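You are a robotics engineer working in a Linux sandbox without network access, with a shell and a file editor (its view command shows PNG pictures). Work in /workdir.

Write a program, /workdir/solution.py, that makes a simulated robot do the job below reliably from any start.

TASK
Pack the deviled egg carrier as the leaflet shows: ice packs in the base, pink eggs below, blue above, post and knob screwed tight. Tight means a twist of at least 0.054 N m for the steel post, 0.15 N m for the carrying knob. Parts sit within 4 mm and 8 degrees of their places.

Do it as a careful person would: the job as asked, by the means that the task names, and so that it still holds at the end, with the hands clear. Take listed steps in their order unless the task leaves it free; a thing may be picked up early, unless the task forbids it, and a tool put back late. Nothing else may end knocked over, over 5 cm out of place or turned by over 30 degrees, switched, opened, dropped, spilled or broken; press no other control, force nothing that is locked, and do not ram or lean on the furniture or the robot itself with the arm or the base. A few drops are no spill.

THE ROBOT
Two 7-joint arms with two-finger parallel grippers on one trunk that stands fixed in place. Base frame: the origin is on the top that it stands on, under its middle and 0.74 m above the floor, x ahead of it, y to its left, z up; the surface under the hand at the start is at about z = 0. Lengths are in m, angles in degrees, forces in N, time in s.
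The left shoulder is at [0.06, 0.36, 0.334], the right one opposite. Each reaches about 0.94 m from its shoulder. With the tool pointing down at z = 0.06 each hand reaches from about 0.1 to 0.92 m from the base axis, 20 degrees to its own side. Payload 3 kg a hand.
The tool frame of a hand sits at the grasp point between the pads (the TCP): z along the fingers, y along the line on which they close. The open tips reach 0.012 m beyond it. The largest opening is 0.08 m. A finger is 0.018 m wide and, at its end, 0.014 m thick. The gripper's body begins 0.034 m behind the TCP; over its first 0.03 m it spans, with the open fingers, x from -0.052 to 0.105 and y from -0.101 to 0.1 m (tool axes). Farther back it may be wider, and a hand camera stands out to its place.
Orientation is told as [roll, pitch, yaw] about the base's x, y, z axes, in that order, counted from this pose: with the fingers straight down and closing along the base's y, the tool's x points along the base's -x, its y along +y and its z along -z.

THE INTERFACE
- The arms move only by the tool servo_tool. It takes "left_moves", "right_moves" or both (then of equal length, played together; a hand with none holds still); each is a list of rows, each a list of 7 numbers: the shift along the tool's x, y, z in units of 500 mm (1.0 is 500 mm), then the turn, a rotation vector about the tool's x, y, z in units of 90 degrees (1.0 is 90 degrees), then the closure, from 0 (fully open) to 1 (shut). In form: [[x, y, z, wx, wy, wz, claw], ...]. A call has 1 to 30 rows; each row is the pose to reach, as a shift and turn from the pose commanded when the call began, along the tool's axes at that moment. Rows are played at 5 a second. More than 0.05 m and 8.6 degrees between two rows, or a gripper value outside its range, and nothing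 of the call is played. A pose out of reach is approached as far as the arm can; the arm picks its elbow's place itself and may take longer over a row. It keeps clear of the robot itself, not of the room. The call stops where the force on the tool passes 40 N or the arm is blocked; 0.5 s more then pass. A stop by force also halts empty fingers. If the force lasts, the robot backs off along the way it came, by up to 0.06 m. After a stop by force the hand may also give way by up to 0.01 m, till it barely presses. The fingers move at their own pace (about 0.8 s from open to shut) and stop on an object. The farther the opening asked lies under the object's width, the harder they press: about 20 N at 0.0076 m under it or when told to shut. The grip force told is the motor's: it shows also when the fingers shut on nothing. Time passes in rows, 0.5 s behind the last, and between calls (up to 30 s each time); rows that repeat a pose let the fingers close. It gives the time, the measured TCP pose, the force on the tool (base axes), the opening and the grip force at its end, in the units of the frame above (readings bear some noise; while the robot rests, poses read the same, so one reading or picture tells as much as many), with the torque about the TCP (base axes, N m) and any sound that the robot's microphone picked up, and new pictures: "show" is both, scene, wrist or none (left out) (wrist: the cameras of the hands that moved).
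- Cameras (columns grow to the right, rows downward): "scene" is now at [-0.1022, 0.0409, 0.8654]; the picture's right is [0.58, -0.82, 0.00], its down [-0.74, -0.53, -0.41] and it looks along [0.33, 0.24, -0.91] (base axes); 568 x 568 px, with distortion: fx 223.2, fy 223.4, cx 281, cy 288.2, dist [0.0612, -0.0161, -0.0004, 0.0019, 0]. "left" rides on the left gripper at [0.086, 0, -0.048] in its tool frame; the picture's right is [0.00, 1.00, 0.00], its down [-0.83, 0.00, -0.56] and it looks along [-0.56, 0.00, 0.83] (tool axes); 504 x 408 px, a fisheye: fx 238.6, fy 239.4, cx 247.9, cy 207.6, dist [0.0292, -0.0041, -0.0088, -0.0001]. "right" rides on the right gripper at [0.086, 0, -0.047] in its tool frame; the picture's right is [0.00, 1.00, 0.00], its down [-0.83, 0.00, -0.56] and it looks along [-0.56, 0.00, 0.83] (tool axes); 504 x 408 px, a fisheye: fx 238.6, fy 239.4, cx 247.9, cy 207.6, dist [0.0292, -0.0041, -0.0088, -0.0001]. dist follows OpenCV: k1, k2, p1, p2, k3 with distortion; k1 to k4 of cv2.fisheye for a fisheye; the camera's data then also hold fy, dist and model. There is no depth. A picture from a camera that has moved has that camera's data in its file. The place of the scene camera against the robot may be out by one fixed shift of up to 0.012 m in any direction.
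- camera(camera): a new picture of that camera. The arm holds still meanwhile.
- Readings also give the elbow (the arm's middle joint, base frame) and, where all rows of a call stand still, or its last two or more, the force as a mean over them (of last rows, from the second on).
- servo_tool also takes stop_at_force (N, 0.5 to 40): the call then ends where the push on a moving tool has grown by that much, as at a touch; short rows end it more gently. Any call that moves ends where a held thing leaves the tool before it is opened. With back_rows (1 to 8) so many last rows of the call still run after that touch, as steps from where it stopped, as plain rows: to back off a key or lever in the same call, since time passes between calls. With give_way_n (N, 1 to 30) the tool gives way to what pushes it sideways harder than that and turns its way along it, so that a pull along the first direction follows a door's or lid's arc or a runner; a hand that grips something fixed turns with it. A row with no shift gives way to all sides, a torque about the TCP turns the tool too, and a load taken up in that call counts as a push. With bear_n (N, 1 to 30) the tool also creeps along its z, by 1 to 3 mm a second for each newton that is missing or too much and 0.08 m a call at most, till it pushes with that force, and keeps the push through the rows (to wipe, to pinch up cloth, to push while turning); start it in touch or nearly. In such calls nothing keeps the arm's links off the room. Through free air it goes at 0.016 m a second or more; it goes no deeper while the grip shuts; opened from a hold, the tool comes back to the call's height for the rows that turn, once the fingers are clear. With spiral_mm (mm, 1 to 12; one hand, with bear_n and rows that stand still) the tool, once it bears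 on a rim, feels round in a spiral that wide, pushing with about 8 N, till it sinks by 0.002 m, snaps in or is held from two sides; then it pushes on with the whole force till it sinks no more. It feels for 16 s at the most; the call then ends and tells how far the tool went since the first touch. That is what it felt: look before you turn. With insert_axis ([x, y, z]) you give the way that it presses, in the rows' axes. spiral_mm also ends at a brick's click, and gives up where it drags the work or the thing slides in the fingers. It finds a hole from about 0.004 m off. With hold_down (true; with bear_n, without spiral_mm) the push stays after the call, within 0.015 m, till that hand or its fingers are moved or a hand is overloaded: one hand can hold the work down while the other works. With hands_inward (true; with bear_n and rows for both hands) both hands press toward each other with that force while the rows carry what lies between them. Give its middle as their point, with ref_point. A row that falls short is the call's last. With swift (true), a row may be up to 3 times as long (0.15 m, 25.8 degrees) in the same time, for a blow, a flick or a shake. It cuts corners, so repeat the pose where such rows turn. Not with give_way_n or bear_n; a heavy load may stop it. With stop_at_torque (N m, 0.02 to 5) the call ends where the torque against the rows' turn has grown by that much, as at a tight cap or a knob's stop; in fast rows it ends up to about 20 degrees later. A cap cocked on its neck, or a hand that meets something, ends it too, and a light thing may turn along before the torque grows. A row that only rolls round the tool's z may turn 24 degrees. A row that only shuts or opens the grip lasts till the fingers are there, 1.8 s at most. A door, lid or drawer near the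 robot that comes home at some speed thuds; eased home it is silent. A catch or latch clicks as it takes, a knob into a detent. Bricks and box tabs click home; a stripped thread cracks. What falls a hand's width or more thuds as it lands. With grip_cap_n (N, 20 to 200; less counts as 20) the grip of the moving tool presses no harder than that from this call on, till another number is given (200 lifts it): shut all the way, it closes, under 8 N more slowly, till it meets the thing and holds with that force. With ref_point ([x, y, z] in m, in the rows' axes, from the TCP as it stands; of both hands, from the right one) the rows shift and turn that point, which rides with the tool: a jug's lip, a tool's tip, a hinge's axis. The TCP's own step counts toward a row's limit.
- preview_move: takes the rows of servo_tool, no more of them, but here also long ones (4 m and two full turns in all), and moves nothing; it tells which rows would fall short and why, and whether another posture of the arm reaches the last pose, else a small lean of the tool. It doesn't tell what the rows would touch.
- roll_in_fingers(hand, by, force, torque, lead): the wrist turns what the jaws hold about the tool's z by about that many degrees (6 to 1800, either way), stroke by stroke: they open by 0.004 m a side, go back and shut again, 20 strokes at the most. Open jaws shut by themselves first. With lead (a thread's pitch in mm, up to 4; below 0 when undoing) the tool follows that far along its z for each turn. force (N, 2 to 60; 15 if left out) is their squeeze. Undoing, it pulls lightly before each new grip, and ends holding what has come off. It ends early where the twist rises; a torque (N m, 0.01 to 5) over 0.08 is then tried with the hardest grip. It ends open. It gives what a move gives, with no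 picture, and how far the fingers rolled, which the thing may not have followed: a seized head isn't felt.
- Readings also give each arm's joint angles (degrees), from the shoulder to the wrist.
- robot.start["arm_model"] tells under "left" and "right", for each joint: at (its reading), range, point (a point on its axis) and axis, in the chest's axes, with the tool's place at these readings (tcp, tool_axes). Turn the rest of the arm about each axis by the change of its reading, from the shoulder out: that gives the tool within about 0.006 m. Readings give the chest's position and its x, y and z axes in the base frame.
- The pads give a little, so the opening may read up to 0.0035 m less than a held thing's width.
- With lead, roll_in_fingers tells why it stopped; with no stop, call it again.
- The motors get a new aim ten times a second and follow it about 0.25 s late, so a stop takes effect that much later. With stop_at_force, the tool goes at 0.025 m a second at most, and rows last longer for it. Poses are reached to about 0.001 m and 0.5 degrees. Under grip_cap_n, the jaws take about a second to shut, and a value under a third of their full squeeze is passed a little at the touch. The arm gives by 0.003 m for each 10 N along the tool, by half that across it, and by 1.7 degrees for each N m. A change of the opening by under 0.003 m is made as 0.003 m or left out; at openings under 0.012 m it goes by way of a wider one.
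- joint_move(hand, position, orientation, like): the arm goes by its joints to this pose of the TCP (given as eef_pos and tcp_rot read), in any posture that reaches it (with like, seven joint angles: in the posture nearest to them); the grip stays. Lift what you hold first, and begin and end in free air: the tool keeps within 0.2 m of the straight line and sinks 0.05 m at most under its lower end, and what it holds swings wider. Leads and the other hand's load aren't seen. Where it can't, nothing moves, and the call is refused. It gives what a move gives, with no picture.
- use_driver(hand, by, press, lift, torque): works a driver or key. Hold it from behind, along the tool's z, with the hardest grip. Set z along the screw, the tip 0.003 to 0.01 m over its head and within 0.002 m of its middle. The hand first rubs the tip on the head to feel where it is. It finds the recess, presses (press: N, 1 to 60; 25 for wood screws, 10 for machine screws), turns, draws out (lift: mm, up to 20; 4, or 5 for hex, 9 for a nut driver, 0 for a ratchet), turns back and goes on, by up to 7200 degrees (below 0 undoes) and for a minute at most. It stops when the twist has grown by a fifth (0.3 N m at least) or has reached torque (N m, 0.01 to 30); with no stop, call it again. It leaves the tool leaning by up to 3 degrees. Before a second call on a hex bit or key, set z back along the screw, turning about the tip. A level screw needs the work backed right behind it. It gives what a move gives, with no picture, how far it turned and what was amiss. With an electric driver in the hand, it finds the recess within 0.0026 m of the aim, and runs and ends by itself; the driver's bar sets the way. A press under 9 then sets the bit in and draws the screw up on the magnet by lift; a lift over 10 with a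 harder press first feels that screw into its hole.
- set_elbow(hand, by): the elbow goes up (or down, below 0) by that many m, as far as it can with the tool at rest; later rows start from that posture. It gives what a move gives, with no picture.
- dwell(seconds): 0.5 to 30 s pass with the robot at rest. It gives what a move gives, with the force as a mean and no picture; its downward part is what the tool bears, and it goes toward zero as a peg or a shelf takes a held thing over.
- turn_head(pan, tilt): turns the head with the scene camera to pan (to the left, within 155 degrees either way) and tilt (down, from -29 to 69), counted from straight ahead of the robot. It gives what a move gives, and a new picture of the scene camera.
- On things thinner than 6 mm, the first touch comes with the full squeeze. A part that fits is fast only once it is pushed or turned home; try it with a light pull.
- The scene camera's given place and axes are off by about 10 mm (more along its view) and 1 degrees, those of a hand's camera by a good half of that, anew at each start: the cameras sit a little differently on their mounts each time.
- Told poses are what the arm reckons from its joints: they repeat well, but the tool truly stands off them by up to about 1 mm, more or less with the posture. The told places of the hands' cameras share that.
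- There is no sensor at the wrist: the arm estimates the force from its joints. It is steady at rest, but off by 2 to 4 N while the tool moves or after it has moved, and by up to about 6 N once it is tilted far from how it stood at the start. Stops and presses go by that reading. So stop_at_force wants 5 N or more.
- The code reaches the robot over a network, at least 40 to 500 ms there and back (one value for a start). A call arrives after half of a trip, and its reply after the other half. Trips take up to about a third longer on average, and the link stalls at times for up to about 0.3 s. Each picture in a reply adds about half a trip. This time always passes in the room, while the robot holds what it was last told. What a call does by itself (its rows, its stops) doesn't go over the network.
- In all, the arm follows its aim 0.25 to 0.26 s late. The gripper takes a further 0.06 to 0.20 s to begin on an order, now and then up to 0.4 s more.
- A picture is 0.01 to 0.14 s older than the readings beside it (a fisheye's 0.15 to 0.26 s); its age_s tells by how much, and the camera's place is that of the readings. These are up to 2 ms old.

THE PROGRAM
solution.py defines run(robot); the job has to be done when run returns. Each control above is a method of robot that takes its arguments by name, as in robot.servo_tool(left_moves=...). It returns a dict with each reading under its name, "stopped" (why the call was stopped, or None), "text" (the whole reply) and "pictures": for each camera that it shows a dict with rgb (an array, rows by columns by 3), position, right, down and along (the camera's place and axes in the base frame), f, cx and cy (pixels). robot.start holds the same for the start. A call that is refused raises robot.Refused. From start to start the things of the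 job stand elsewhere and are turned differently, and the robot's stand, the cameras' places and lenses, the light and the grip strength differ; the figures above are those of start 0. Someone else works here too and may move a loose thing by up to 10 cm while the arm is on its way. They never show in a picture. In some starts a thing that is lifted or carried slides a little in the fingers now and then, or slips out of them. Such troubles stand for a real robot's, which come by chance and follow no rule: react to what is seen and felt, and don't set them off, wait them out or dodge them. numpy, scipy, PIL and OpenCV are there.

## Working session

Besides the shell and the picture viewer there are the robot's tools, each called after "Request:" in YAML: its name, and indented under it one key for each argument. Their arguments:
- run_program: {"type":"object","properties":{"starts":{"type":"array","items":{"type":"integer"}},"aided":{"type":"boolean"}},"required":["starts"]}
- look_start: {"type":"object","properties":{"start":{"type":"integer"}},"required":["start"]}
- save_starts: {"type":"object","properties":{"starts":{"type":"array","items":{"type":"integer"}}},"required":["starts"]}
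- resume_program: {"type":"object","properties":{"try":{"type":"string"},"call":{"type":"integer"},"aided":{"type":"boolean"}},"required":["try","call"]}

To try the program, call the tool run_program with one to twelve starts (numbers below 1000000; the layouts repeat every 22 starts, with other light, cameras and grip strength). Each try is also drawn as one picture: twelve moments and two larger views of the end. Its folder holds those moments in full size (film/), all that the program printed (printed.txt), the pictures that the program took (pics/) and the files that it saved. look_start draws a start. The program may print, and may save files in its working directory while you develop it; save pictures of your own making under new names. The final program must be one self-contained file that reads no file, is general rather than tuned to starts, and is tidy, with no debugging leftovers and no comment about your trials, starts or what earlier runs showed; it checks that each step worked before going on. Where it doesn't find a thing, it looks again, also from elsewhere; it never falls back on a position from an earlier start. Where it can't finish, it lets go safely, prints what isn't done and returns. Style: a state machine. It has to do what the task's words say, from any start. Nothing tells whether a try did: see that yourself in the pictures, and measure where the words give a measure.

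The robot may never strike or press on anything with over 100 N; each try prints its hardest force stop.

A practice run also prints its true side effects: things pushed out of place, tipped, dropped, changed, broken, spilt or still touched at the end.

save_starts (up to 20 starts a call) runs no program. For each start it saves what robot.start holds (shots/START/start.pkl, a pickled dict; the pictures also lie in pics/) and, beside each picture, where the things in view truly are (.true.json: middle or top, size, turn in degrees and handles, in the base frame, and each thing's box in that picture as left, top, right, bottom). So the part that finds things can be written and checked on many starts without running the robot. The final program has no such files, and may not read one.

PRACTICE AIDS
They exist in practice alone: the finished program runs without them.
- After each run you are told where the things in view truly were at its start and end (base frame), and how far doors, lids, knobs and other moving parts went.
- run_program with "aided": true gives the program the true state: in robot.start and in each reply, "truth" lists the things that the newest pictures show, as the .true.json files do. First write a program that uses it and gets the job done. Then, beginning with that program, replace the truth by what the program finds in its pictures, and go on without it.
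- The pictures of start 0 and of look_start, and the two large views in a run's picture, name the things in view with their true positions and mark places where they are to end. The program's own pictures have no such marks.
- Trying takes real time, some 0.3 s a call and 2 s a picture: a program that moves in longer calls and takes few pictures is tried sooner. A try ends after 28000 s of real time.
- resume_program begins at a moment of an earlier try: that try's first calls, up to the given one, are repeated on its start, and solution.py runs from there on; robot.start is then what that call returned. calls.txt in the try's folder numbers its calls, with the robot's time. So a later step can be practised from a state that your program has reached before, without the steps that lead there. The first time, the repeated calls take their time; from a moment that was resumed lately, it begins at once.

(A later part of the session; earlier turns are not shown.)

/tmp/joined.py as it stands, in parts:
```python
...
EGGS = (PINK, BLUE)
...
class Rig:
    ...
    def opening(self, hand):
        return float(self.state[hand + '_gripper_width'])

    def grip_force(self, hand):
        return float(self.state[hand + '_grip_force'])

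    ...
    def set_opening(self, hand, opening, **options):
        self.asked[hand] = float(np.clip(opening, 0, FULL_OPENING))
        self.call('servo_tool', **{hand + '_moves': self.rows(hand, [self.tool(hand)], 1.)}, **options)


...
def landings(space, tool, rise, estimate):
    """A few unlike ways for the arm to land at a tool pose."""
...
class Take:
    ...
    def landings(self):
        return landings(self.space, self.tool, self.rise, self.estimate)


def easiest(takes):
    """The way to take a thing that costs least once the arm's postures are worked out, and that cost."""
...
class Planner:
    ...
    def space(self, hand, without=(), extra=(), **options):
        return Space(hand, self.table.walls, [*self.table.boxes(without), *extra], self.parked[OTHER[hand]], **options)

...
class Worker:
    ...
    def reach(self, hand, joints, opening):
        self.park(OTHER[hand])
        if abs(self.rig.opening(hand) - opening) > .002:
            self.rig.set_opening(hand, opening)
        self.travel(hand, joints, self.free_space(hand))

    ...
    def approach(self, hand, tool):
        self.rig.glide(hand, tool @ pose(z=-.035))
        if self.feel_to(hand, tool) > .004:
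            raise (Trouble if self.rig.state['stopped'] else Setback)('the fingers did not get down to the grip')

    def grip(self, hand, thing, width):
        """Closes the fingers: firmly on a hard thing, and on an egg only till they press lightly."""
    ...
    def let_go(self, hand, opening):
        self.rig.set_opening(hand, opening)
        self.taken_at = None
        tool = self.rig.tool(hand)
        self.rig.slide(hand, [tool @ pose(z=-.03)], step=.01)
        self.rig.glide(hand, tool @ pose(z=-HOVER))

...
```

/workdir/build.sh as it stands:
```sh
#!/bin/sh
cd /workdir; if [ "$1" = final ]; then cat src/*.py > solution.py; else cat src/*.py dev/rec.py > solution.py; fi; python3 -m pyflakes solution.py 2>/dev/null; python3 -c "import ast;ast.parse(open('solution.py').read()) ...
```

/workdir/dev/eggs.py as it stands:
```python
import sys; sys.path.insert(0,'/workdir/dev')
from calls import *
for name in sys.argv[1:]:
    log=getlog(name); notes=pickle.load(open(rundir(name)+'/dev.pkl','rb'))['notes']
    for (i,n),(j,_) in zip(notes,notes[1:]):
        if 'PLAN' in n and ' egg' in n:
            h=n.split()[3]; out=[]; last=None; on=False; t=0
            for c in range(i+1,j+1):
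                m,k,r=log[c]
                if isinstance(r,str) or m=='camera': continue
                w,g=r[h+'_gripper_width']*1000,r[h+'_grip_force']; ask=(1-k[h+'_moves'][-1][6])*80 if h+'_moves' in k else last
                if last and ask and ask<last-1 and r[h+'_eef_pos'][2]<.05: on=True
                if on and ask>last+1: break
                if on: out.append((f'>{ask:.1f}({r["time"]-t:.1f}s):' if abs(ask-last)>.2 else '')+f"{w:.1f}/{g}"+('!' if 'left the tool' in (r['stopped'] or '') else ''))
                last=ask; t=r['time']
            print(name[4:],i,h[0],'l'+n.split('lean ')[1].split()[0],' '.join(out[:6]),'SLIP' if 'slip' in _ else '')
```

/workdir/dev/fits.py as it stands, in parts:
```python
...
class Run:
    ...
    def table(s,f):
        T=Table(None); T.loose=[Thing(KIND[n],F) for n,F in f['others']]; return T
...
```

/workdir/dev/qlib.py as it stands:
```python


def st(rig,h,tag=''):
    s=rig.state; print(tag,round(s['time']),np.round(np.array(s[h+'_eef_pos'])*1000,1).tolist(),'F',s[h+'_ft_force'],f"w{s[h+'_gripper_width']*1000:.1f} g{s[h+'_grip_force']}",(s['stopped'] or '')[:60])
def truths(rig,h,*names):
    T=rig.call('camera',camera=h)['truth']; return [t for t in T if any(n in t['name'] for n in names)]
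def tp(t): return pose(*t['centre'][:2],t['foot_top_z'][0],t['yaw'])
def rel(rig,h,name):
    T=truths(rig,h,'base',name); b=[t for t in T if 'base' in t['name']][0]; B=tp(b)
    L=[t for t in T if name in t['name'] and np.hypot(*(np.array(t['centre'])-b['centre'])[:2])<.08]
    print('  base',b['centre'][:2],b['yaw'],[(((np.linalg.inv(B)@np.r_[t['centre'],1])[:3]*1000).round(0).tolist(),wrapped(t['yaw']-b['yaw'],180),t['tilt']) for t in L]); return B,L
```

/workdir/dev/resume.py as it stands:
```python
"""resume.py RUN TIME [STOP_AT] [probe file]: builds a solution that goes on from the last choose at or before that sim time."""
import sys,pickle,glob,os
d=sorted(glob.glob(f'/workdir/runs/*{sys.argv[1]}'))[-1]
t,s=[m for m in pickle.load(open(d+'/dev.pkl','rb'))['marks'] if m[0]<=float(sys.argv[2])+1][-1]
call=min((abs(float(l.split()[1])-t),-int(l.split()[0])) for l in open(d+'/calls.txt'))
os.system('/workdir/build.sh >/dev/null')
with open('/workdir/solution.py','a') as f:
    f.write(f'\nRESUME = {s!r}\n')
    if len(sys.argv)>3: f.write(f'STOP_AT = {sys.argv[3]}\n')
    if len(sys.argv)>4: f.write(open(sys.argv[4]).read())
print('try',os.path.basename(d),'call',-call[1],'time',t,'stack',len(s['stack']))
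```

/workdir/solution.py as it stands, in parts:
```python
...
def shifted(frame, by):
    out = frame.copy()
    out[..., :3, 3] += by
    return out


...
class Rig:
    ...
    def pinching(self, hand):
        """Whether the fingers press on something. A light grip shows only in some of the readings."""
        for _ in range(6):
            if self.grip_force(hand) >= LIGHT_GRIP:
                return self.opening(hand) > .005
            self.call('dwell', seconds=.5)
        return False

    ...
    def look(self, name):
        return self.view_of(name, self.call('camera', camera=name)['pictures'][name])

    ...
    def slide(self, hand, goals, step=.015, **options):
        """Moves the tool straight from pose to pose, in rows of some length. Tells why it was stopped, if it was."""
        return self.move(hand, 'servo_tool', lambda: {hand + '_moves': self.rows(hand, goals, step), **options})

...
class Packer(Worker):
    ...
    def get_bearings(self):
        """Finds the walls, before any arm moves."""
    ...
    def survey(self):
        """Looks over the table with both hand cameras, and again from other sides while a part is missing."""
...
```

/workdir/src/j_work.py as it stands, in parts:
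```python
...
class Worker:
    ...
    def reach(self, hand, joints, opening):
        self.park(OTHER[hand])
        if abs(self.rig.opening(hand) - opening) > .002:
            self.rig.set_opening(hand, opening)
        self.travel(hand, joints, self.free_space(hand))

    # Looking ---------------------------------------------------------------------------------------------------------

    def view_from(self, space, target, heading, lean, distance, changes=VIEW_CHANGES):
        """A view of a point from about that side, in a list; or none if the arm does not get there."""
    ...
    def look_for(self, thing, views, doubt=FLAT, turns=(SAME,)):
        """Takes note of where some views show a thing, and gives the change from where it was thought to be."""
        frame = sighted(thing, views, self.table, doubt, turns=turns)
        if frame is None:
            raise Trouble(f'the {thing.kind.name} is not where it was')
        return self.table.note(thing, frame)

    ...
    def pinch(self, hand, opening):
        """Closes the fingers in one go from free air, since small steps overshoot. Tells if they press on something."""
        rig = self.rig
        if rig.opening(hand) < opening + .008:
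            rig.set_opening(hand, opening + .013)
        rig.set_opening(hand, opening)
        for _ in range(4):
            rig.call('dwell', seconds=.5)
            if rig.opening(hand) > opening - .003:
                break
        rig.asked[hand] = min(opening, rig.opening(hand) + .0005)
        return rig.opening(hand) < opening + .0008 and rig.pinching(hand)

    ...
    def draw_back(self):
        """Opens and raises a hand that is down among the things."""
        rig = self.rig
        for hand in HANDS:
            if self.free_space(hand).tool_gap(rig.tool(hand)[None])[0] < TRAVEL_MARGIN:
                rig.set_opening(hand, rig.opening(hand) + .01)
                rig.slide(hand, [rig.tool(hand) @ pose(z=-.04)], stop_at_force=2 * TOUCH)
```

```bash
cd /workdir && cat dev/qlib.py > dev/q10.py && cat >> dev/q10.py <<'EOF'
def probe(packer):
    rig=packer.rig; table=packer.table
    eggs=[t for t in table.loose if t.kind in EGGS]
    takes=[(easiest(packer.planner.takes(e)),e) for e in eggs]
    takes=sorted([(c,i,t,e) for i,((t,c),e) in enumerate(takes) if t and c<6])
    for (c,i,take,egg),under in zip(takes,(12,13,14,15,16,17,18)):
        h=take.space.hand; L=take.landings[0]; w=take.grip.width
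        packer.reach(h,L.hover,w+.013)
        packer.approach(h,L.tool)
        out=[]
        f=lambda:out.append(f"{rig.opening(h)*1000:.1f}/{rig.grip_force(h)}")
        rig.set_opening(h,w-under/1000); f()
        for _ in range(3): rig.call('dwell',seconds=.7); f()
        rig.set_opening(h,w+.013); rig.set_opening(h,w-.004); rig.call('dwell',seconds=1); f()
        packer.let_go(h,w+.013)
        print(egg.kind.name,egg.frame[:2,3].round(2),h,f'w{w*1000:.1f} under {under}',out)
EOF
python3 dev/resume.py 044_start8 85 99 dev/q10.py; python3 dev/eggs.py 044_start0 044_start5 044_start13 044_start17 044_start18 | cut -c1-150
```

```text
try 044_start8 call 41 time 74.3 stack 1
start0 85 l l0 >50.7(1.3s):51.1/0.8 50.9/0.3 50.9/1.3 50.9/0.8 50.9/1.1 50.9/0.6 
start0 163 l l0 >38.0(2.0s):32.3/7.2! 38.6/0.9 38.4/0.0 38.4/0.0 38.4/0.0 38.4/0.0 SLIP
start0 208 l l0 >38.0(1.5s):32.3/7.7! 38.2/0.6 38.2/1.0 38.2/1.4 38.2/1.1 38.2/1.2 
start0 225 l l0 >38.0(1.0s):38.6/0.7 38.4/1.1 38.4/0.8 38.4/0.4 38.4/0.6 38.4/1.1 
start0 242 l l0 >38.0(1.5s):37.8/0.7! 38.2/1.4 38.2/1.3 38.2/1.3 38.2/1.0 38.2/1.0 
start0 260 l l30 >38.0(1.1s):38.8/1.4 38.6/0.7 38.6/0.8 38.6/0.3 38.6/0.5 38.6/0.8 
start0 339 l l0 >38.0(1.8s):32.5/7.4! 35.5/13.7 >36.0(1.7s):36.7/0.7 36.7/1.8 36.7/1.9 36.7/1.4 
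start0 356 l l0 >38.0(1.3s):38.2/0.8 38.2/0.5 38.2/0.8! 38.2/1.1 38.2/0.8 38.2/1.1 
start0 374 l l15 >38.0(1.1s):38.8/0.9 38.6/1.2 38.6/0.7 38.6/1.0 38.6/1.0 38.6/0.4 
start0 392 l l55 >49.9(1.3s):50.2/1.8 50.0/0.6 50.0/0.5! 50.0/0.9 50.0/0.6 49.8/0.5 
start0 410 l l0 >38.0(1.0s):38.6/1.3 38.4/1.1 38.4/1.0 38.4/1.0 38.4/0.6 38.4/0.6 
start5 139 r l0 >38.0(1.3s):35.6/2.6! 36.9/3.5 >37.4(1.7s):37.1/0.0 37.1/0.0 37.1/0.0 37.1/0.1 SLIP
start5 186 l l0 >38.0(1.5s):36.5/1.2 36.5/1.7 >37.0(1.7s):36.5/1.6 36.5/0.9 36.5/1.2 36.5/1.6 
start5 205 l l0 >38.0(1.6s):38.0/1.1! 38.0/1.0 38.0/1.4 38.0/1.7 38.0/1.2 38.0/0.5 
start5 222 l l15 >50.7(1.4s):50.2/0.8! 50.2/1.0 50.2/1.5 50.2/1.4 50.2/1.2 50.2/0.3 
start5 238 l l55  
start5 269 l l45 >50.7(1.5s):50.6/0.5! 50.6/0.7 50.6/0.8 50.6/0.7 50.6/0.7 50.6/0.5 
start5 347 l l0 >38.0(1.4s):36.9/1.5! 36.9/1.6 >37.4(1.7s):36.9/1.8 36.9/1.2 36.9/1.8 36.9/1.3 
start5 365 l l0 >38.0(1.1s):38.3/1.2 38.3/1.5 38.3/1.0 38.3/1.1 38.2/1.3 38.3/1.4 
start5 384 r l15 >38.0(1.8s):38.0/1.0! 38.0/1.5 38.0/0.6 38.0/1.2 38.0/0.9 38.0/1.4 
start5 407 l l45 >50.7(1.1s):50.8/0.9 50.6/1.2 50.6/1.0! 50.6/0.8 50.6/1.0 50.6/1.1 
start13 95 r l12 >50.7(1.3s):50.5/1.1! 50.5/1.2 50.5/1.1 50.5/0.9 50.5/1.1 50.5/0.1 
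start13 167 l l15 >38.0(1.1s):38.3/0.8 38.3/0.9 38.3/1.2 38.3/1.2 38.3/0.6 38.3/0.4 
start13 187 l l15 >50.7(1.3s):50.5/0.8! 50.5/1.0 50.5/1.1 50.5/0.7 50.5/1.4 50.5/0.7 
start13 204 l l15 >38.0(1.3s):38.0/0.8! 38.0/1.2 38.0/1.5 
start13 223 l l15 >38.0(1.2s):38.0/0.7 38.3/1.2 38.3/0.4! 38.3/1.1 38.3/1.1 38.3/0.7 
start13 245 l l30 >39.0(1.5s):36.5/3.5! 38.6/0.2 38.9/1.1 38.9/1.1 38.9/1.0 38.9/1.4 
start13 263 l l55 >41.5(1.3s):40.6/1.5! 40.3/1.0 >40.8(1.4s):40.3/1.5 40.3/1.7 40.3/1.3 40.3/2.1 
start13 282 l l0 >38.0(1.4s):37.4/0.5! 37.4/1.4 37.4/1.0 37.4/1.6 37.4/1.0 37.4/1.5 
start13 359 l l0 >38.0(1.3s):36.8/1.9! 37.1/1.7 >37.6(1.7s):37.1/1.6 37.1/1.3 37.1/2.0 37.1/1.4 
start13 379 l l0 >38.0(1.1s):38.3/1.3 38.3/0.5 38.3/0.9 38.3/1.0 38.3/1.0 38.3/0.6 
start13 395 l l30 >38.0(1.2s):35.4/2.0! 38.0/1.7 38.0/0.0 38.0/0.1 38.0/0.2 38.0/0.1 SLIP
start13 441 r l15 >38.0(5.7s):38.3/0.2 38.3/0.4 38.3/0.3 38.3/0.5 38.3/0.0 38.3/0.3 
start13 460 r l30 >49.9(1.4s):48.4/1.1 48.4/1.7 >48.9(1.7s):48.4/1.1 48.4/1.2 48.4/1.2 48.4/1.9 
start17 99 r l15 >49.9(1.2s):50.4/1.0! 48.8/24.8 >49.3(1.6s):49.9/0.1 49.9/0.0 49.9/0.0 49.9/0.1 SLIP
start17 146 r l0 >39.0(1.0s):39.1/1.1 39.1/0.9 39.1/0.6! 39.1/1.0 39.1/0.7 39.1/0.9 
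start17 164 l l15 >38.0(1.0s):38.4/1.0 38.4/0.2 38.4/1.0 38.4/0.8 38.4/0.2 38.4/0.6 
start17 231 r l0 >38.0(1.0s):38.0/1.3 38.0/1.5 38.0/1.0! 38.0/1.0 38.0/1.3 38.0/1.0 
start17 253 r l15 >38.0(1.1s):38.4/1.8 38.4/0.5 38.4/0.2 38.4/1.4 38.4/1.2 38.4/1.0 
start17 271 l l15 >38.0(1.0s):38.4/1.1 38.4/1.5 38.4/0.5 38.4/1.4 38.4/0.6 38.4/0.7 
start17 293 r l45 >47.8(1.4s):46.9/2.0! 46.9/1.7 >47.4(2.3s):46.9/1.3 46.9/1.2 46.9/2.0 46.9/1.0 
start17 315 r l15 >38.0(1.1s):38.2/0.7 38.2/1.4 38.2/1.1 38.2/0.7 38.2/1.0 38.2/1.2 
start17 392 r l0 >38.0(1.0s):38.4/1.3 38.4/0.6 38.4/0.8 38.4/0.8 38.4/0.9 38.4/0.6 
start17 409 r l15 >38.0(1.2s):35.7/3.0! 37.7/0.1 38.4/1.1 37.7/0.5 37.7/0.8 37.7/1.1 
start17 429 l l15 >39.0(1.3s):32.2/10.1! 39.1/0.7 39.1/0.6 39.1/0.6 39.1/0.7 39.1/0.5 
start17 451 l l10 >50.7(1.2s):48.3/2.1! 50.4/0.4 50.8/0.2 50.8/0.0 50.8/0.0 50.8/0.1 SLIP
start17 496 l l11 >49.9(1.0s):50.1/0.1 50.1/0.6 50.1/0.5 50.1/0.1 50.1/0.1 49.9/0.1 
start18 156 r l0 >38.0(1.4s):37.9/0.6! 38.1/0.5 37.9/0.4 38.1/1.3 38.1/1.1 37.9/1.6 
start18 176 l l0 >38.0(1.1s):38.2/1.1 38.2/1.1 38.2/1.5 38.2/1.3 38.2/1.0 38.2/0.8 
start18 195 l l45 >38.0(1.1s):35.2/2.4! 37.9/1.9 37.6/0.1 37.6/0.1 37.6/0.0 37.6/0.0 SLIP
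start18 238 r l30 >38.0(1.0s):38.2/1.0 38.1/0.5 38.1/0.4 38.1/0.2 38.1/1.0 38.1/0.2 
start18 255 l l30 >50.7(1.1s):50.8/0.2 50.8/1.0 50.8/0.5! 50.8/1.0 50.8/0.3 50.8/0.6 
start18 337 r l0 >38.0(1.1s):38.2/1.6 38.2/0.9 38.2/1.6 38.2/0.7 38.2/0.8 38.2/1.1 
start18 355 l l0 >38.0(1.0s):38.1/0.6 38.1/1.7 38.1/0.5! 38.1/1.0 38.1/1.3 38.1/1.2 
start18 375 r l0 >38.0(1.3s):35.2/3.0! 38.4/0.7 38.4/1.3 38.4/0.9 38.4/0.7 38.4/1.3 
start18 397 r l15 >38.0(1.2s):36.9/1.2! 37.0/1.7 >37.5(1.7s):37.0/1.6 37.0/1.9 37.0/1.6 37.0/1.2 
```

Request:
resume_program:
  try: "044_start8"
  call: 41
  aided: true

```text
start 8: the program ran to its end; ended at 228 s after 106 calls; force stops 0; side effects: dc pink1 broken; dc pink2 broken; dc pink3 broken; dc pink4 broken; dc blue1 broken; dc blue2 broken; picture: runs/046_start8/film.png
truly, at the start (base frame, m): carrier base middle [0.253, 0.146, 0.017], turned -85.0 degrees; ice pack middle [0.393, 0.109, 0.01], turned -112.0 degrees; ice pack middle [0.487, 0.101, 0.01], turned -84.0 degrees; egg tray middle [0.268, -0.029, 0.021], turned -95.0 degrees; pink deviled egg middle [0.336, 0.461, 0.016], turned 57.0 degrees; pink deviled egg middle [0.052, 0.224, 0.016], turned -32.0 degrees; pink deviled egg middle [0.385, 0.293, 0.026], turned -87.0 degrees; pink deviled egg middle [0.557, 0.409, 0.016], turned 106.0 degrees; egg tray middle [0.428, -0.077, 0.021], turned -92.0 degrees; blue deviled egg middle [0.475, 0.296, 0.026], turned -7.0 degrees; blue deviled egg middle [0.27, 0.279, 0.026], turned -48.0 degrees; blue deviled egg middle [0.447, 0.452, 0.016], turned -76.0 degrees; blue deviled egg middle [0.249, 0.422, 0.018], turned -36.0 degrees; clear cover middle [0.421, -0.282, 0.054], turned -75.0 degrees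; steel post middle [0.237, -0.275, 0.066], turned -68.0 degrees; carrying knob middle [0.091, -0.091, 0.017], turned 3.0 degrees
truly, at the end (base frame, m): carrier base middle [0.253, 0.146, 0.017], turned -85.0 degrees; ice pack middle [0.393, 0.109, 0.01], turned -112.0 degrees; ice pack middle [0.487, 0.101, 0.01], turned -84.0 degrees; egg tray middle [0.268, -0.029, 0.021], turned -95.0 degrees; pink deviled egg middle [0.336, 0.462, 0.016], turned 57.0 degrees; pink deviled egg middle [0.051, 0.223, 0.016], turned -33.0 degrees; pink deviled egg middle [0.385, 0.293, 0.026], turned -87.0 degrees; pink deviled egg middle [0.558, 0.409, 0.016], turned 106.0 degrees; egg tray middle [0.428, -0.077, 0.021], turned -92.0 degrees; blue deviled egg middle [0.475, 0.296, 0.026], turned -7.0 degrees; blue deviled egg middle [0.269, 0.278, 0.026], turned -48.0 degrees; blue deviled egg middle [0.447, 0.452, 0.016], turned -76.0 degrees; blue deviled egg middle [0.249, 0.422, 0.018], turned -36.0 degrees; clear cover middle [0.421, -0.282, 0.054], turned -75.0 degrees; steel post middle [0.237, -0.275, 0.066], turned -68.0 degrees; carrying knob middle [0.091, -0.091, 0.017], turned 3.0 degrees
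blue egg [0.48 0.3 ] left w41.0 under 12 ['23.7/16.6', '29.4/1.2', '29.4/0.9', '29.4/0.7', '37.4/0.1']
pink egg [0.38 0.29] right w41.0 under 13 ['28.1/6.3', '28.1/5.8', '28.1/6.1', '28.1/5.6', '37.2/0.1']
blue egg [0.45 0.45] left w41.0 under 14 ['28.1/13.6', '26.8/1.7', '26.8/1.2', '26.8/1.0', '36.9/0.1']
pink egg [0.34 0.46] left w42.0 under 15 ['28.1/7.4', '28.3/8.6', '28.3/8.1', '28.3/8.1', '38.5/0.1']
blue egg [0.27 0.28] left w41.0 under 16 ['20.0/19.1', '25.0/1.7', '25.0/1.8', '25.0/1.8', '36.9/0.0']
pink egg [0.56 0.41] left w41.0 under 17 ['23.7/11.1', '23.7/11.1', '23.7/10.8', '23.7/11.3', '36.7/0.0']
pink egg [0.05 0.22] left w42.0 under 18 ['27.0/14.4', '25.2/11.0', '25.5/11.6', '25.5/11.7', '38.5/0.0']
calls 107 real 152 cpu 4
```

```bash
cd /workdir && for r in 032_start2 033_start2 034_start2 035_start2 036_start18 037_start18 038_start2; do echo "=== $r"; tail -n 22 runs/$r/printed.txt | cut -c1-900; done
```

```text
=== 032_start2
A36 36.0/2.2(1.4) 36.0/1.7 | 36.7/2.3(1.0) 36.7/1.9 | 36.7/1.7(1.3) 36.7/1.7 | 36.4/2.2(1.1) 36.4/2.0 | 36.0/2.6!(1.7) 36.0/2.6 | 36.7/2.3(1.3) 36.7/2.1
A34.5 35.0/3.0(1.6) 35.0/2.9 | 35.0/4.1(1.0) 34.7/1.2 | 35.3/1.2(1.0) 35.0/0.9 | 34.3/1.5!(1.6) 34.3/1.4 | 34.7/1.4(1.1) 34.7/1.0 | 34.3/2.7(1.0) 33.9/1.7
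A33 33.9/1.8(1.0) 33.9/1.7 | 33.6/2.6(1.2) 33.6/1.5 | 33.3/2.3(1.2) 33.3/2.1 | 33.3/2.8(1.1) 33.3/1.7 | 33.9/2.0(1.1) 33.9/2.2 | 33.6/1.6(1.3) 33.6/1.5
B 36.7/0.4(1.0) 33.6/1.8(1.1) 33.6/1.4 | 36.7/0.8(1.3) 33.6/2.1(1.0) 33.3/2.2 | 36.7/0.7(1.2) 33.3/2.0!(1.3) 33.3/1.5 | 36.7/0.8(1.0) 33.3/1.7!(1.3) 33.3/2.4 | 36.7/0.6(1.1) 33.3/1.6!(1.3) 33.3/2.0 | 36.7/0.1(1.0) 33.3/1.8!(1.3) 33.3/1.6
D 33.9/1.0(2.0) 33.9/2.0 | 28.3/10.5!(1.3) 33.9/1.2 | 31.5/2.7!(1.2) 33.3/0.0 | 33.9/1.1(2.0) 33.9/1.4 | 33.3/1.8!(1.5) 33.3/1.4 | 33.9/0.9(2.1) 33.9/1.1
E 33.3/1.4!(2.3) 33.3/1.4 | 33.3/1.3!(2.1) 33.3/1.8 | 33.9/1.1(2.1) 33.6/1.2 | 32.9/5.6(2.1) 33.9/1.4 | 33.3/1.2!(2.3) 33.3/1.3 | 33.3/2.0(1.8) 33.3/1.9
calls 118 real 278 cpu 1
=== 033_start2
['stopped', 'text', 'every row is in reach', 'truth', 'pictures'] every row is in reach
37.5 38.1/1.6(1.3) 37.8/0.9 37.8/0.9 | 37.8/1.8(1.2) 37.4/1.2 37.4/0.9 | 38.1/0.9(1.3) 38.1/0.8 38.1/0.9 | 37.4/1.5!(1.5) 37.4/1.4 37.4/1.7 | 38.1/1.7(1.2) 37.8/1.4 37.8/0.8 | 37.4/1.9!(1.6) 37.4/1.2 37.4/1.2 | 37.8/0.8(1.0) 37.8/0.5 37.8/1.8 | 37.1/1.8!(1.4) 37.1/1.3 37.1/1.7
37 37.4/1.5(1.1) 37.4/1.3 37.4/1.3 | 31.1/9.0!(1.4) 37.1/1.3 37.1/0.7 | 37.4/1.2(1.2) 37.4/1.3 37.4/0.6 | 36.4/2.2!(1.3) 36.4/1.1 36.4/1.3 | 36.4/2.0(1.1) 36.0/1.7 36.0/1.1 | 31.5/9.3!(1.5) 37.1/1.1 37.1/0.2 | 37.4/0.8(1.5) 37.4/1.0 37.4/0.5 | 37.4/0.6(1.7) 37.4/1.1 37.4/0.3
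36.5 36.7/1.1(1.1) 36.7/1.5 36.7/1.0 | 36.4/1.3(1.0) 36.4/1.1 36.4/0.4 | 36.7/1.0(1.3) 36.7/0.9 36.7/0.9 | 34.7/2.4!(1.3) 35.3/18.3 36.7/1.1 | 36.0/1.6!(1.4) 36.0/1.2 36.0/1.1 | 36.7/1.8(1.0) 36.4/1.2 36.4/1.1 | 36.7/1.4(1.0) 36.7/0.8 36.7/1.0 | 36.0/1.2!(1.2) 36.0/1.0 36.0/1.2
36 36.4/0.8(1.3) 36.4/0.4 36.4/0.2 | 36.0/0.7!(1.4) 36.0/1.4 36.0/1.5 | 36.7/1.0(1.1) 36.4/1.0 36.4/0.9 | 35.7/1.6!(1.4) 35.7/1.1 35.7/1.1 | 36.4/1.3(1.3) 36.4/0.9 36.4/1.3 | 36.0/0.9(1.0) 36.0/1.1 36.0/1.5 | 36.4/0.9(1.1) 36.4/0.8 36.4/0.6 | 35.7/1.4!(1.5) 35.7/2.0 35.7/1.3
35.5 31.1/12.3!(1.7) 36.0/1.2 35.7/1.4 | 34.7/1.1(1.5) 34.7/0.7 34.7/1.7 | 35.3/1.9(1.0) 35.0/1.8 35.0/1.2 | 35.3/1.8(1.1) 35.0/1.4 35.0/1.6 | 35.7/1.1(1.0) 35.7/0.6 35.7/1.0 | 36.0/1.0(1.3) 36.0/0.9 36.0/1.0 | 35.0/1.4!(1.4) 35.0/1.0 35.0/1.2 | 35.7/1.4(1.1) 35.3/1.0 35.3/0.5
0 80:35.0/2.3(1.3) 34.7/1.1 34.7/1.5 | 70:35.0/8.0(1.4) 34.3/0.8 34.7/1.5 | 60:35.0/0.8(1.4) 35.0/0.7 35.0/1.2 | 50:33.9/1.8!(1.4) 33.9/1.6 33.9/1.7 | 42:33.9/1.4!(1.4) 33.9/1.5 33.9/1.2 | 80:35.0/0.4(1.3) 34.7/0.8 34.7/1.2 | 70:33.9/1.8!(1.4) 33.9/1.0 33.9/1.0 | 60:34.7/1.1!(1.6) 34.7/1.1 34.7/0.8 | 50:35.0/0.9(1.4) 35.0/1.0 35.0/0.5 | 42:33.9/1.8!(1.4) 33.9/1.6 33.9/1.6
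1 80:35.0/2.0(1.1) 34.7/0.3 34.7/0.8 | 70:35.3/1.6(1.0) 34.7/0.1 29.0/9.4 | 60:34.7/1.6(1.1) 34.7/1.4 34.7/1.1 | 50:35.0/1.3(1.0) 35.0/1.0 35.0/0.2 | 42:34.3/1.8(1.1) 33.9/1.6 33.9/2.0 | 80:35.0/3.1(1.1) 34.3/1.0 34.3/1.1 | 70:35.0/1.8(1.1) 34.7/0.9 34.7/0.9 | 60:32.5/2.2!(1.4) 34.7/1.1 34.7/1.3 | 50:35.0/1.4(1.0) 35.0/0.9 35.0/0.8 | 42:34.3/2.0(1.1) 33.9/1.4 33.9/1.5
2 80:34.7/1.8(1.2) 34.7/0.9 34.7/1.6 | 70:35.0/0.9(1.3) 35.0/1.1 35.0/0.8 | 60:34.3/1.6!(1.5) 34.3/1.3 34.3/1.2 | 50:34.7/1.1(1.3) 34.7/1.2 34.7/1.8 | 42:32.5/3.0!(1.3) 34.7/2.6 35.0/1.0 | 80:35.0/1.7(1.3) 34.7/0.5 34.7/1.5 | 70:34.3/1.7!(1.4) 33.9/1.4 33.9/1.4 | 60:34.7/1.4(1.3) 34.7/0.7 34.7/0.4 | 50:35.3/1.2(1.2) 35.0/1.3 30.1/11.3 | 42:35.0/1.1(1.3) 35.0/1.3 35.0/0.7
calls 285 real 536 cpu 1
=== 034_start2
free 0.5: 48.3 48.3 | 1: 48.3 48.3 | 1.4: 48.3 48.3 | 1.6: 48.3 48.3 | 2: 48.3 48.3 | 2.8: 48.3 51.4 | -0.5: 48.3 48.3 | -1: 48.3 48.3 | -1.4: 48.3 48.3 | -1.6: 48.3 45.1 | -2: 48.3 45.1 | -2.8: 48.3 45.1
free incall 1: 49.3/0.1(1.6) | 1: 49.3/0.0(1.6) | 1.4: 49.7/0.0(1.6) | 1.4: 49.7/0.1(1.6) | 2: 49.7/0.1(1.6) | 2: 49.7/0.1(1.6) | 2.8: 50.8/0.1(1.6) | 2.8: 50.8/0.1(1.6)
37 1.4 38.8/0.0(1.6) 38.5/0.1(1.4) | 38.5/0.0(1.5) 38.5/0.6(0.9) | 38.8/0.4(1.6) 38.1/0.7(1.3) | 38.1/0.5(1.6) 38.1/0.6(0.8) | 38.5/0.8(1.5) 38.5/0.0(0.9) | 38.1/0.1(1.6) 38.5/0.5(0.8) | 38.1/1.0(1.6) 38.1/0.4(0.9) | 38.5/0.7(1.6) 38.5/0.5(0.8) | 38.5/0.0(1.6) 38.8/0.1(0.8) | 36.7/1.0(1.6) 36.7/1.7(0.8)
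37 2.5 39.5/0.1(1.5) 39.9/0.0(0.9) | 39.9/0.2(1.6) 39.9/0.6(0.8) | 39.9/0.3(1.5) 39.9/0.3(0.9) | 37.4/1.4(1.2) 40.6/0.1(0.8) | 39.5/0.3(1.5) 39.5/0.2(0.8) | 39.9/0.2(1.5) 39.9/0.1(0.9) | 39.9/0.4(1.6) 39.9/0.3(0.8) | 39.9/0.0(1.5) 39.9/0.0(0.9) | 39.9/0.0(1.6) 39.9/0.2(0.8) | 40.6/0.1(1.6) 40.6/0.1(0.9)
38 0 38.1/0.6!(1.8) 38.1/1.2(0.8) | 38.5/1.4(1.0) 38.1/0.3(0.9) | 34.3/13.0(1.0) 38.5/0.6(0.9) | 38.1/0.1!(1.3) 37.8/0.1(1.4) | 38.1/0.9(1.1) 38.1/1.0(0.8) | 31.8/8.2(1.1) 38.5/0.8(0.8) | 37.1/1.5!(1.2) 37.1/1.1(0.9) | 38.5/0.5(1.1) 38.1/0.4(0.8) | 33.3/11.3(1.1) 38.5/0.1(0.8) | 37.1/1.2!(1.2) 37.1/1.3(0.9)
38.5 0 38.5/1.1(1.0) 38.1/0.5(0.9) | 38.8/1.1(1.1) 38.5/0.8(0.8) | 38.8/0.8(1.0) 38.8/0.9(0.9) | 37.4/2.1(1.0) 37.1/1.1(0.9) | 38.5/0.6(1.1) 38.1/0.3(0.8) | 38.8/0.5(1.0) 38.5/0.0(0.9) | 38.8/0.8(1.0) 38.8/0.4(0.9) | 37.4/2.5(1.1) 37.1/1.1(0.8) | 38.5/1.2(1.0) 38.1/0.0(0.9) | 38.8/1.2(1.1) 38.5/0.3(0.8)
calls 176 real 334 cpu 1
=== 035_start2
wedge 37.3 37.1/0.0 37.8/1.8 [1.0, -2.0, 11.0] t21 y-168.0 37.1/0.0 [1.0, 10.0, 25.0] t1 y-168.0
wedge 37.3 37.1/0.1 37.8/0.9 [2.0, -0.0, 14.0] t3 y-157.0 37.1/0.0 [2.0, -0.0, 26.0] t1 y-157.0
wedge 36.5 36.0/0.0 36.0/0.4 [3.0, 0.0, 14.0] t1 y-155.0 36.0/0.0 [3.0, -0.0, 26.0] t1 y-156.0
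wedge 36.5 36.0/0.0 36.4/0.3 [1.0, 0.0, 14.0] t1 y-156.0 36.0/0.0 [1.0, 1.0, 26.0] t1 y-156.0
wedge 36.5 36.0/0.1 36.4/0.3 [1.0, 0.0, 14.0] t0 y-156.0 36.0/0.1 [1.0, -0.0, 27.0] t1 y-156.0
wedge 36 36.4/0.1 36.4/0.1 [1.0, -0.0, 13.0] t0 y-156.0 36.4/0.1 [0.0, 0.0, 26.0] t1 y-156.0
wedge 36 36.4/0.1 36.4/0.2 [1.0, -1.0, 14.0] t1 y-155.0 36.4/0.1 [1.0, -0.0, 27.0] t1 y-155.0
wedge 36 36.4/0.1 36.4/0.0 [0.0, 0.0, 14.0] t1 y-155.0 36.4/0.1 [1.0, -0.0, 26.0] t1 y-155.0
wedge 35 35.3/0.1 35.3/0.4 [-2.0, -1.0, 14.0] t1 y-155.0 35.3/0.1 [-1.0, -0.0, 26.0] t1 y-155.0
wedge 35 35.3/0.1 35.3/0.0 [-2.0, -0.0, 14.0] t1 y-155.0 35.3/0.1 [-2.0, 0.0, 27.0] t1 y-155.0
wedge 35 34.7/0.0 34.7/0.2 [-4.0, 1.0, 14.0] t1 y-155.0 34.7/0.0 [-4.0, 1.0, 27.0] t1 y-155.0
None 0.0318 0.1  0.0347
right_grip_force: 0.0
right_joint angles: [-20.0, -25.9, -0.9, 105.1, -0.3, 100.7, -21.0]
right_elbow: [-0.0001, -0.3401, 0.654]
chest position: [0.0, 0.0002, 0.3342]
chest axes: [[1.0, 0.0, 0.0], [0.0, 1.0, 0.0], [0.0, 0.0, 1.0]]
head pan, tilt: [35.6, 62.6]
fingers rolled: -20.0
strokes: 1 [-2.0, -0.0, 12.0] t0 y-141.0
53.6/0.1 35.7/0.2
calls 137 real 226 cpu 1
=== 036_start18
[0.3211 0.2858 0.0312] [0.5, -1.1, 5.2] t0
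carry 40.3 40.4/0.8 | 40.4/1.0 | [0.7, -0.2, 6.2] t0 | 328s [11.9, -4.7, 25.5] t0 | 337s [11.4, -4.8, 25.3] t0 | 345s [11.9, -4.6, 25.4] t0
carry 39.8 39.3/0.2 | 39.3/0.0 | [15.2, -0.1, 25.5] t0
carry 39.3 39.3/0.1 | 39.3/0.1 | [15.3, -0.3, 25.0] t0
39.3/0.1 39.3/0.0 39.3/0.0 39.3/0.1 39.3/0.0 39.3/0.0 39.3/0.0 39.3/0.0 39.3/0.0 39.3/0.1 39.3/0.1 39.3/0.0 39.3/0.2 39.3/0.0 39.3/0.0 39.3/0.0 39.3/0.1 39.3/0.0 39.3/0.0 39.3/0.1 39.3/0.0 39.3/0.1 39.3/0.1 39.3/0.0 39.3/0.1 39.3/0.0 39.3/0.1 39.3/0.0 39.3/0.0 39.3/0.1 39.3/0.0 39.3/0.0 39.3/0.1 39.3/0.1 39.3/0.1 39.3/0.0 39.3/0.0 39.3/0.0 39.3/0.1 39.3/0.0 39.3/0.0 39.3/0.1 39.3/0.1 39.3/0.1 39.3/0.0 39.3/0.0 39.3/0.0 39.3/0.1 39.3/0.0 39.3/0.1
calls 135 real 157 cpu 1
=== 037_start18
[0.3211 0.2858 0.0312] [0.5, -1.1, 5.2, 0]
39.4/0.5 39.8/0.0 37.2/1.1 39.3/0.1 39.4/0.7 39.4/0.1 39.4/0.8 40.4/0.1 39.4/0.6 39.4/0.4 39.8/0.0 37.2/1.4 39.1/0.2 39.3/0.3 39.4/0.3 39.4/1.1 39.4/0.0 39.4/0.0 39.1/0.2 39.3/0.1 39.3/0.1 39.4/0.1 39.8/0.0 37.4/2.0 39.1/0.1 39.3/0.7 39.4/0.6 39.4/0.2 39.4/0.7 39.6/0.4 39.8/0.0 37.2/1.1 39.1/0.3 39.3/0.4 39.4/0.4 39.4/0.4 39.4/0.0 39.4/0.6 39.8/0.0 37.2/0.9
carry 39.3 39.3/0.1 | 39.3/0.9 | [0.5, -0.1, 5.2, 0] | 422s 4.6 | 424s 5.7 | 426s 5.3 | 427s 4.9 | 429s 6.1 | 444s 24.9 [0.8, 5.6, 24.9, 0]
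carry 39.3 39.3/0.3 | 39.3/0.3 | [-0.6, -0.3, 3.6, 0] | 453s 2.3 | 455s 3.6 | 456s 3.8 | 458s 3.6 | 459s 3.5 | 475s 4.4 [-1.0, 0.1, 4.4, 0]
carry 39.8 39.4/0.6 | 39.4/0.3 | [-0.0, -0.1, 4.5, 0] | 485s 5.3 | 487s 4.3 | 488s 5.0 | 490s 5.2 | 491s 4.8 | 507s 24.7 [0.2, 7.2, 24.7, 0]
carry 39.8 39.4/0.3 | 39.4/0.2 | [-0.4, 0.4, 5.0, 0] | 515s 4.7 | 517s 5.7 | 519s 4.7 | 520s 6.6 | 522s 24.5 [-21.3, -77.3, 24.5, 0]
carry 40.3 40.4/0.2 | 40.4/0.0 | [-0.0, 0.1, 23.9, 0] | 530s 64.5 [-0.4, 0.5, 64.5, 0]
calls 174 real 388 cpu 1
=== 038_start2
41.2 41.3>38.8/0.5!(1.1) 41.6>38.8/0.7!(1.1) 40.9>38.5/0.0!(1.2) 41.3>38.8/1.3!(1.1) 40.9>38.1/1.3!(1.1) 41.3>38.5/0.5!(1.1) 41.6>38.8/0.6!(1.0) 40.9>38.5/0.8!(1.3) 41.3>38.8/0.6!(1.1) 41.6>38.8/0.7(1.4) 40.9>38.5/0.6!(1.3) 41.3>38.8/1.1!(1.1) 40.9>38.1/0.7!(1.2) 41.3>38.8/1.2!(1.2) 41.6>38.8/0.1(1.3) 40.9>38.5/1.3!(1.2) 41.3>38.8/0.4!(1.1) 41.6>38.8/0.6(1.3) 40.9>38.5/0.4!(1.3) 41.3>38.8/1.2!(1.1) 40.9>38.1/1.1!(1.2) 41.3>38.5/0.5!(1.1) 41.6>38.8/1.0!(1.1) 40.9>38.5/1.0!(1.3)
40.2 40.6>38.1/0.6!(1.2) 40.3>32.2/8.5!(1.0) 39.9>37.4/0.8!(1.2) 40.6>37.8/0.8!(1.2) 39.9>37.4/1.5!(1.2) 40.3>37.8/1.0!(1.3) 39.9>37.4/1.0!(1.2) 40.6>38.1/1.1!(1.2) 40.3>37.8/0.7!(1.2) 40.6>38.1/0.9!(1.3) 40.3>37.8/0.9!(1.2) 40.6>38.1/1.1!(1.2) 40.3>37.8/1.6!(1.1) 40.6>38.1/1.5!(1.2) 40.3>37.8/0.9!(1.1) 40.6>38.1/1.2!(1.2) 40.3>37.4/1.4!(1.1) 40.6>38.1/0.6!(1.1) 40.3>37.4/0.9!(1.2) 40.6>37.8/0.5!(1.0) 39.9>37.4/1.5!(1.3) 40.6>37.8/0.7!(1.1) 39.9>37.4/1.2!(1.3) 40.6>37.8/1.6!(1.1)
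calls 148 real 218 cpu 1
```

```bash
cd /workdir && python3 - <<'EOF'
p='src/j_work.py'; s=open(p).read()
old=s[s.index("        rig.set_opening(hand, opening)\n        for _ in range(4):"):s.index("        rig.asked[hand] = min(opening")]
new='''        rig.set_opening(hand, opening)
        readings = [rig.opening(hand)]
        while len(readings) < 3 or (np.ptp(readings[-3:]) > .0005 and len(readings) < 9):
            rig.call('dwell', seconds=.5)
            readings.append(rig.opening(hand))
'''
s=s.replace(old,new)
s=s.replace('''"""Closes the fingers in one go from free air, since small steps overshoot. Tells if they press on something."""''','''"""Closes the fingers in one go from free air and lets them come to rest. Tells if they press on something."""''')
open(p,'w').write(s)
EOF
cat dev/qlib.py > dev/q11.py && cat >> dev/q11.py <<'EOF'
def probe(packer):
    rig=packer.rig
    packer.get_bearings(); packer.survey(); table=packer.table
    eggs=[t for t in table.loose if t.kind in EGGS]
    takes=[(easiest(packer.planner.takes(e)),e) for e in eggs]
    takes=sorted([(c,i,t,e) for i,((t,c),e) in enumerate(takes) if t and c<5])[:5]
    n=slips=fails=0; deep=[]
    for c,i,take,egg in takes:
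        try:
            h=take.space.hand; L=take.landings[0]; w=take.grip.width
            packer.reach(h,L.hover,w+.013)
            tool=packer.look_for(egg,[rig.look(h)])@L.tool
            packer.approach(h,tool)
            for k in range(20):
                first=len(rig.robot.log)
                ok=packer.pinch(h,w-.003); n+=1; fails+=not ok
                ws=[r[h+'_gripper_width'] for _,_,r in rig.robot.log[first:]]; under=(w-min(ws))*1000
                if under>7: deep.append(round(under,1))
                if ok and under>4.5:
                    rig.slide(h,[shifted(tool,(0,0,.015))],step=.01)
                    if not rig.pinching(h): slips+=1; rig.set_opening(h,w+.013)
                    rig.slide(h,[tool],step=.01)
            packer.let_go(h,w+.013)
        except Trouble as t: print('trouble',t); packer.draw_back()
    print('pinches',n,'not felt',fails,'slips',slips,'deep',deep)
EOF
./build.sh && cat dev/q11.py >> solution.py
```

```text
2295 solution.py
```

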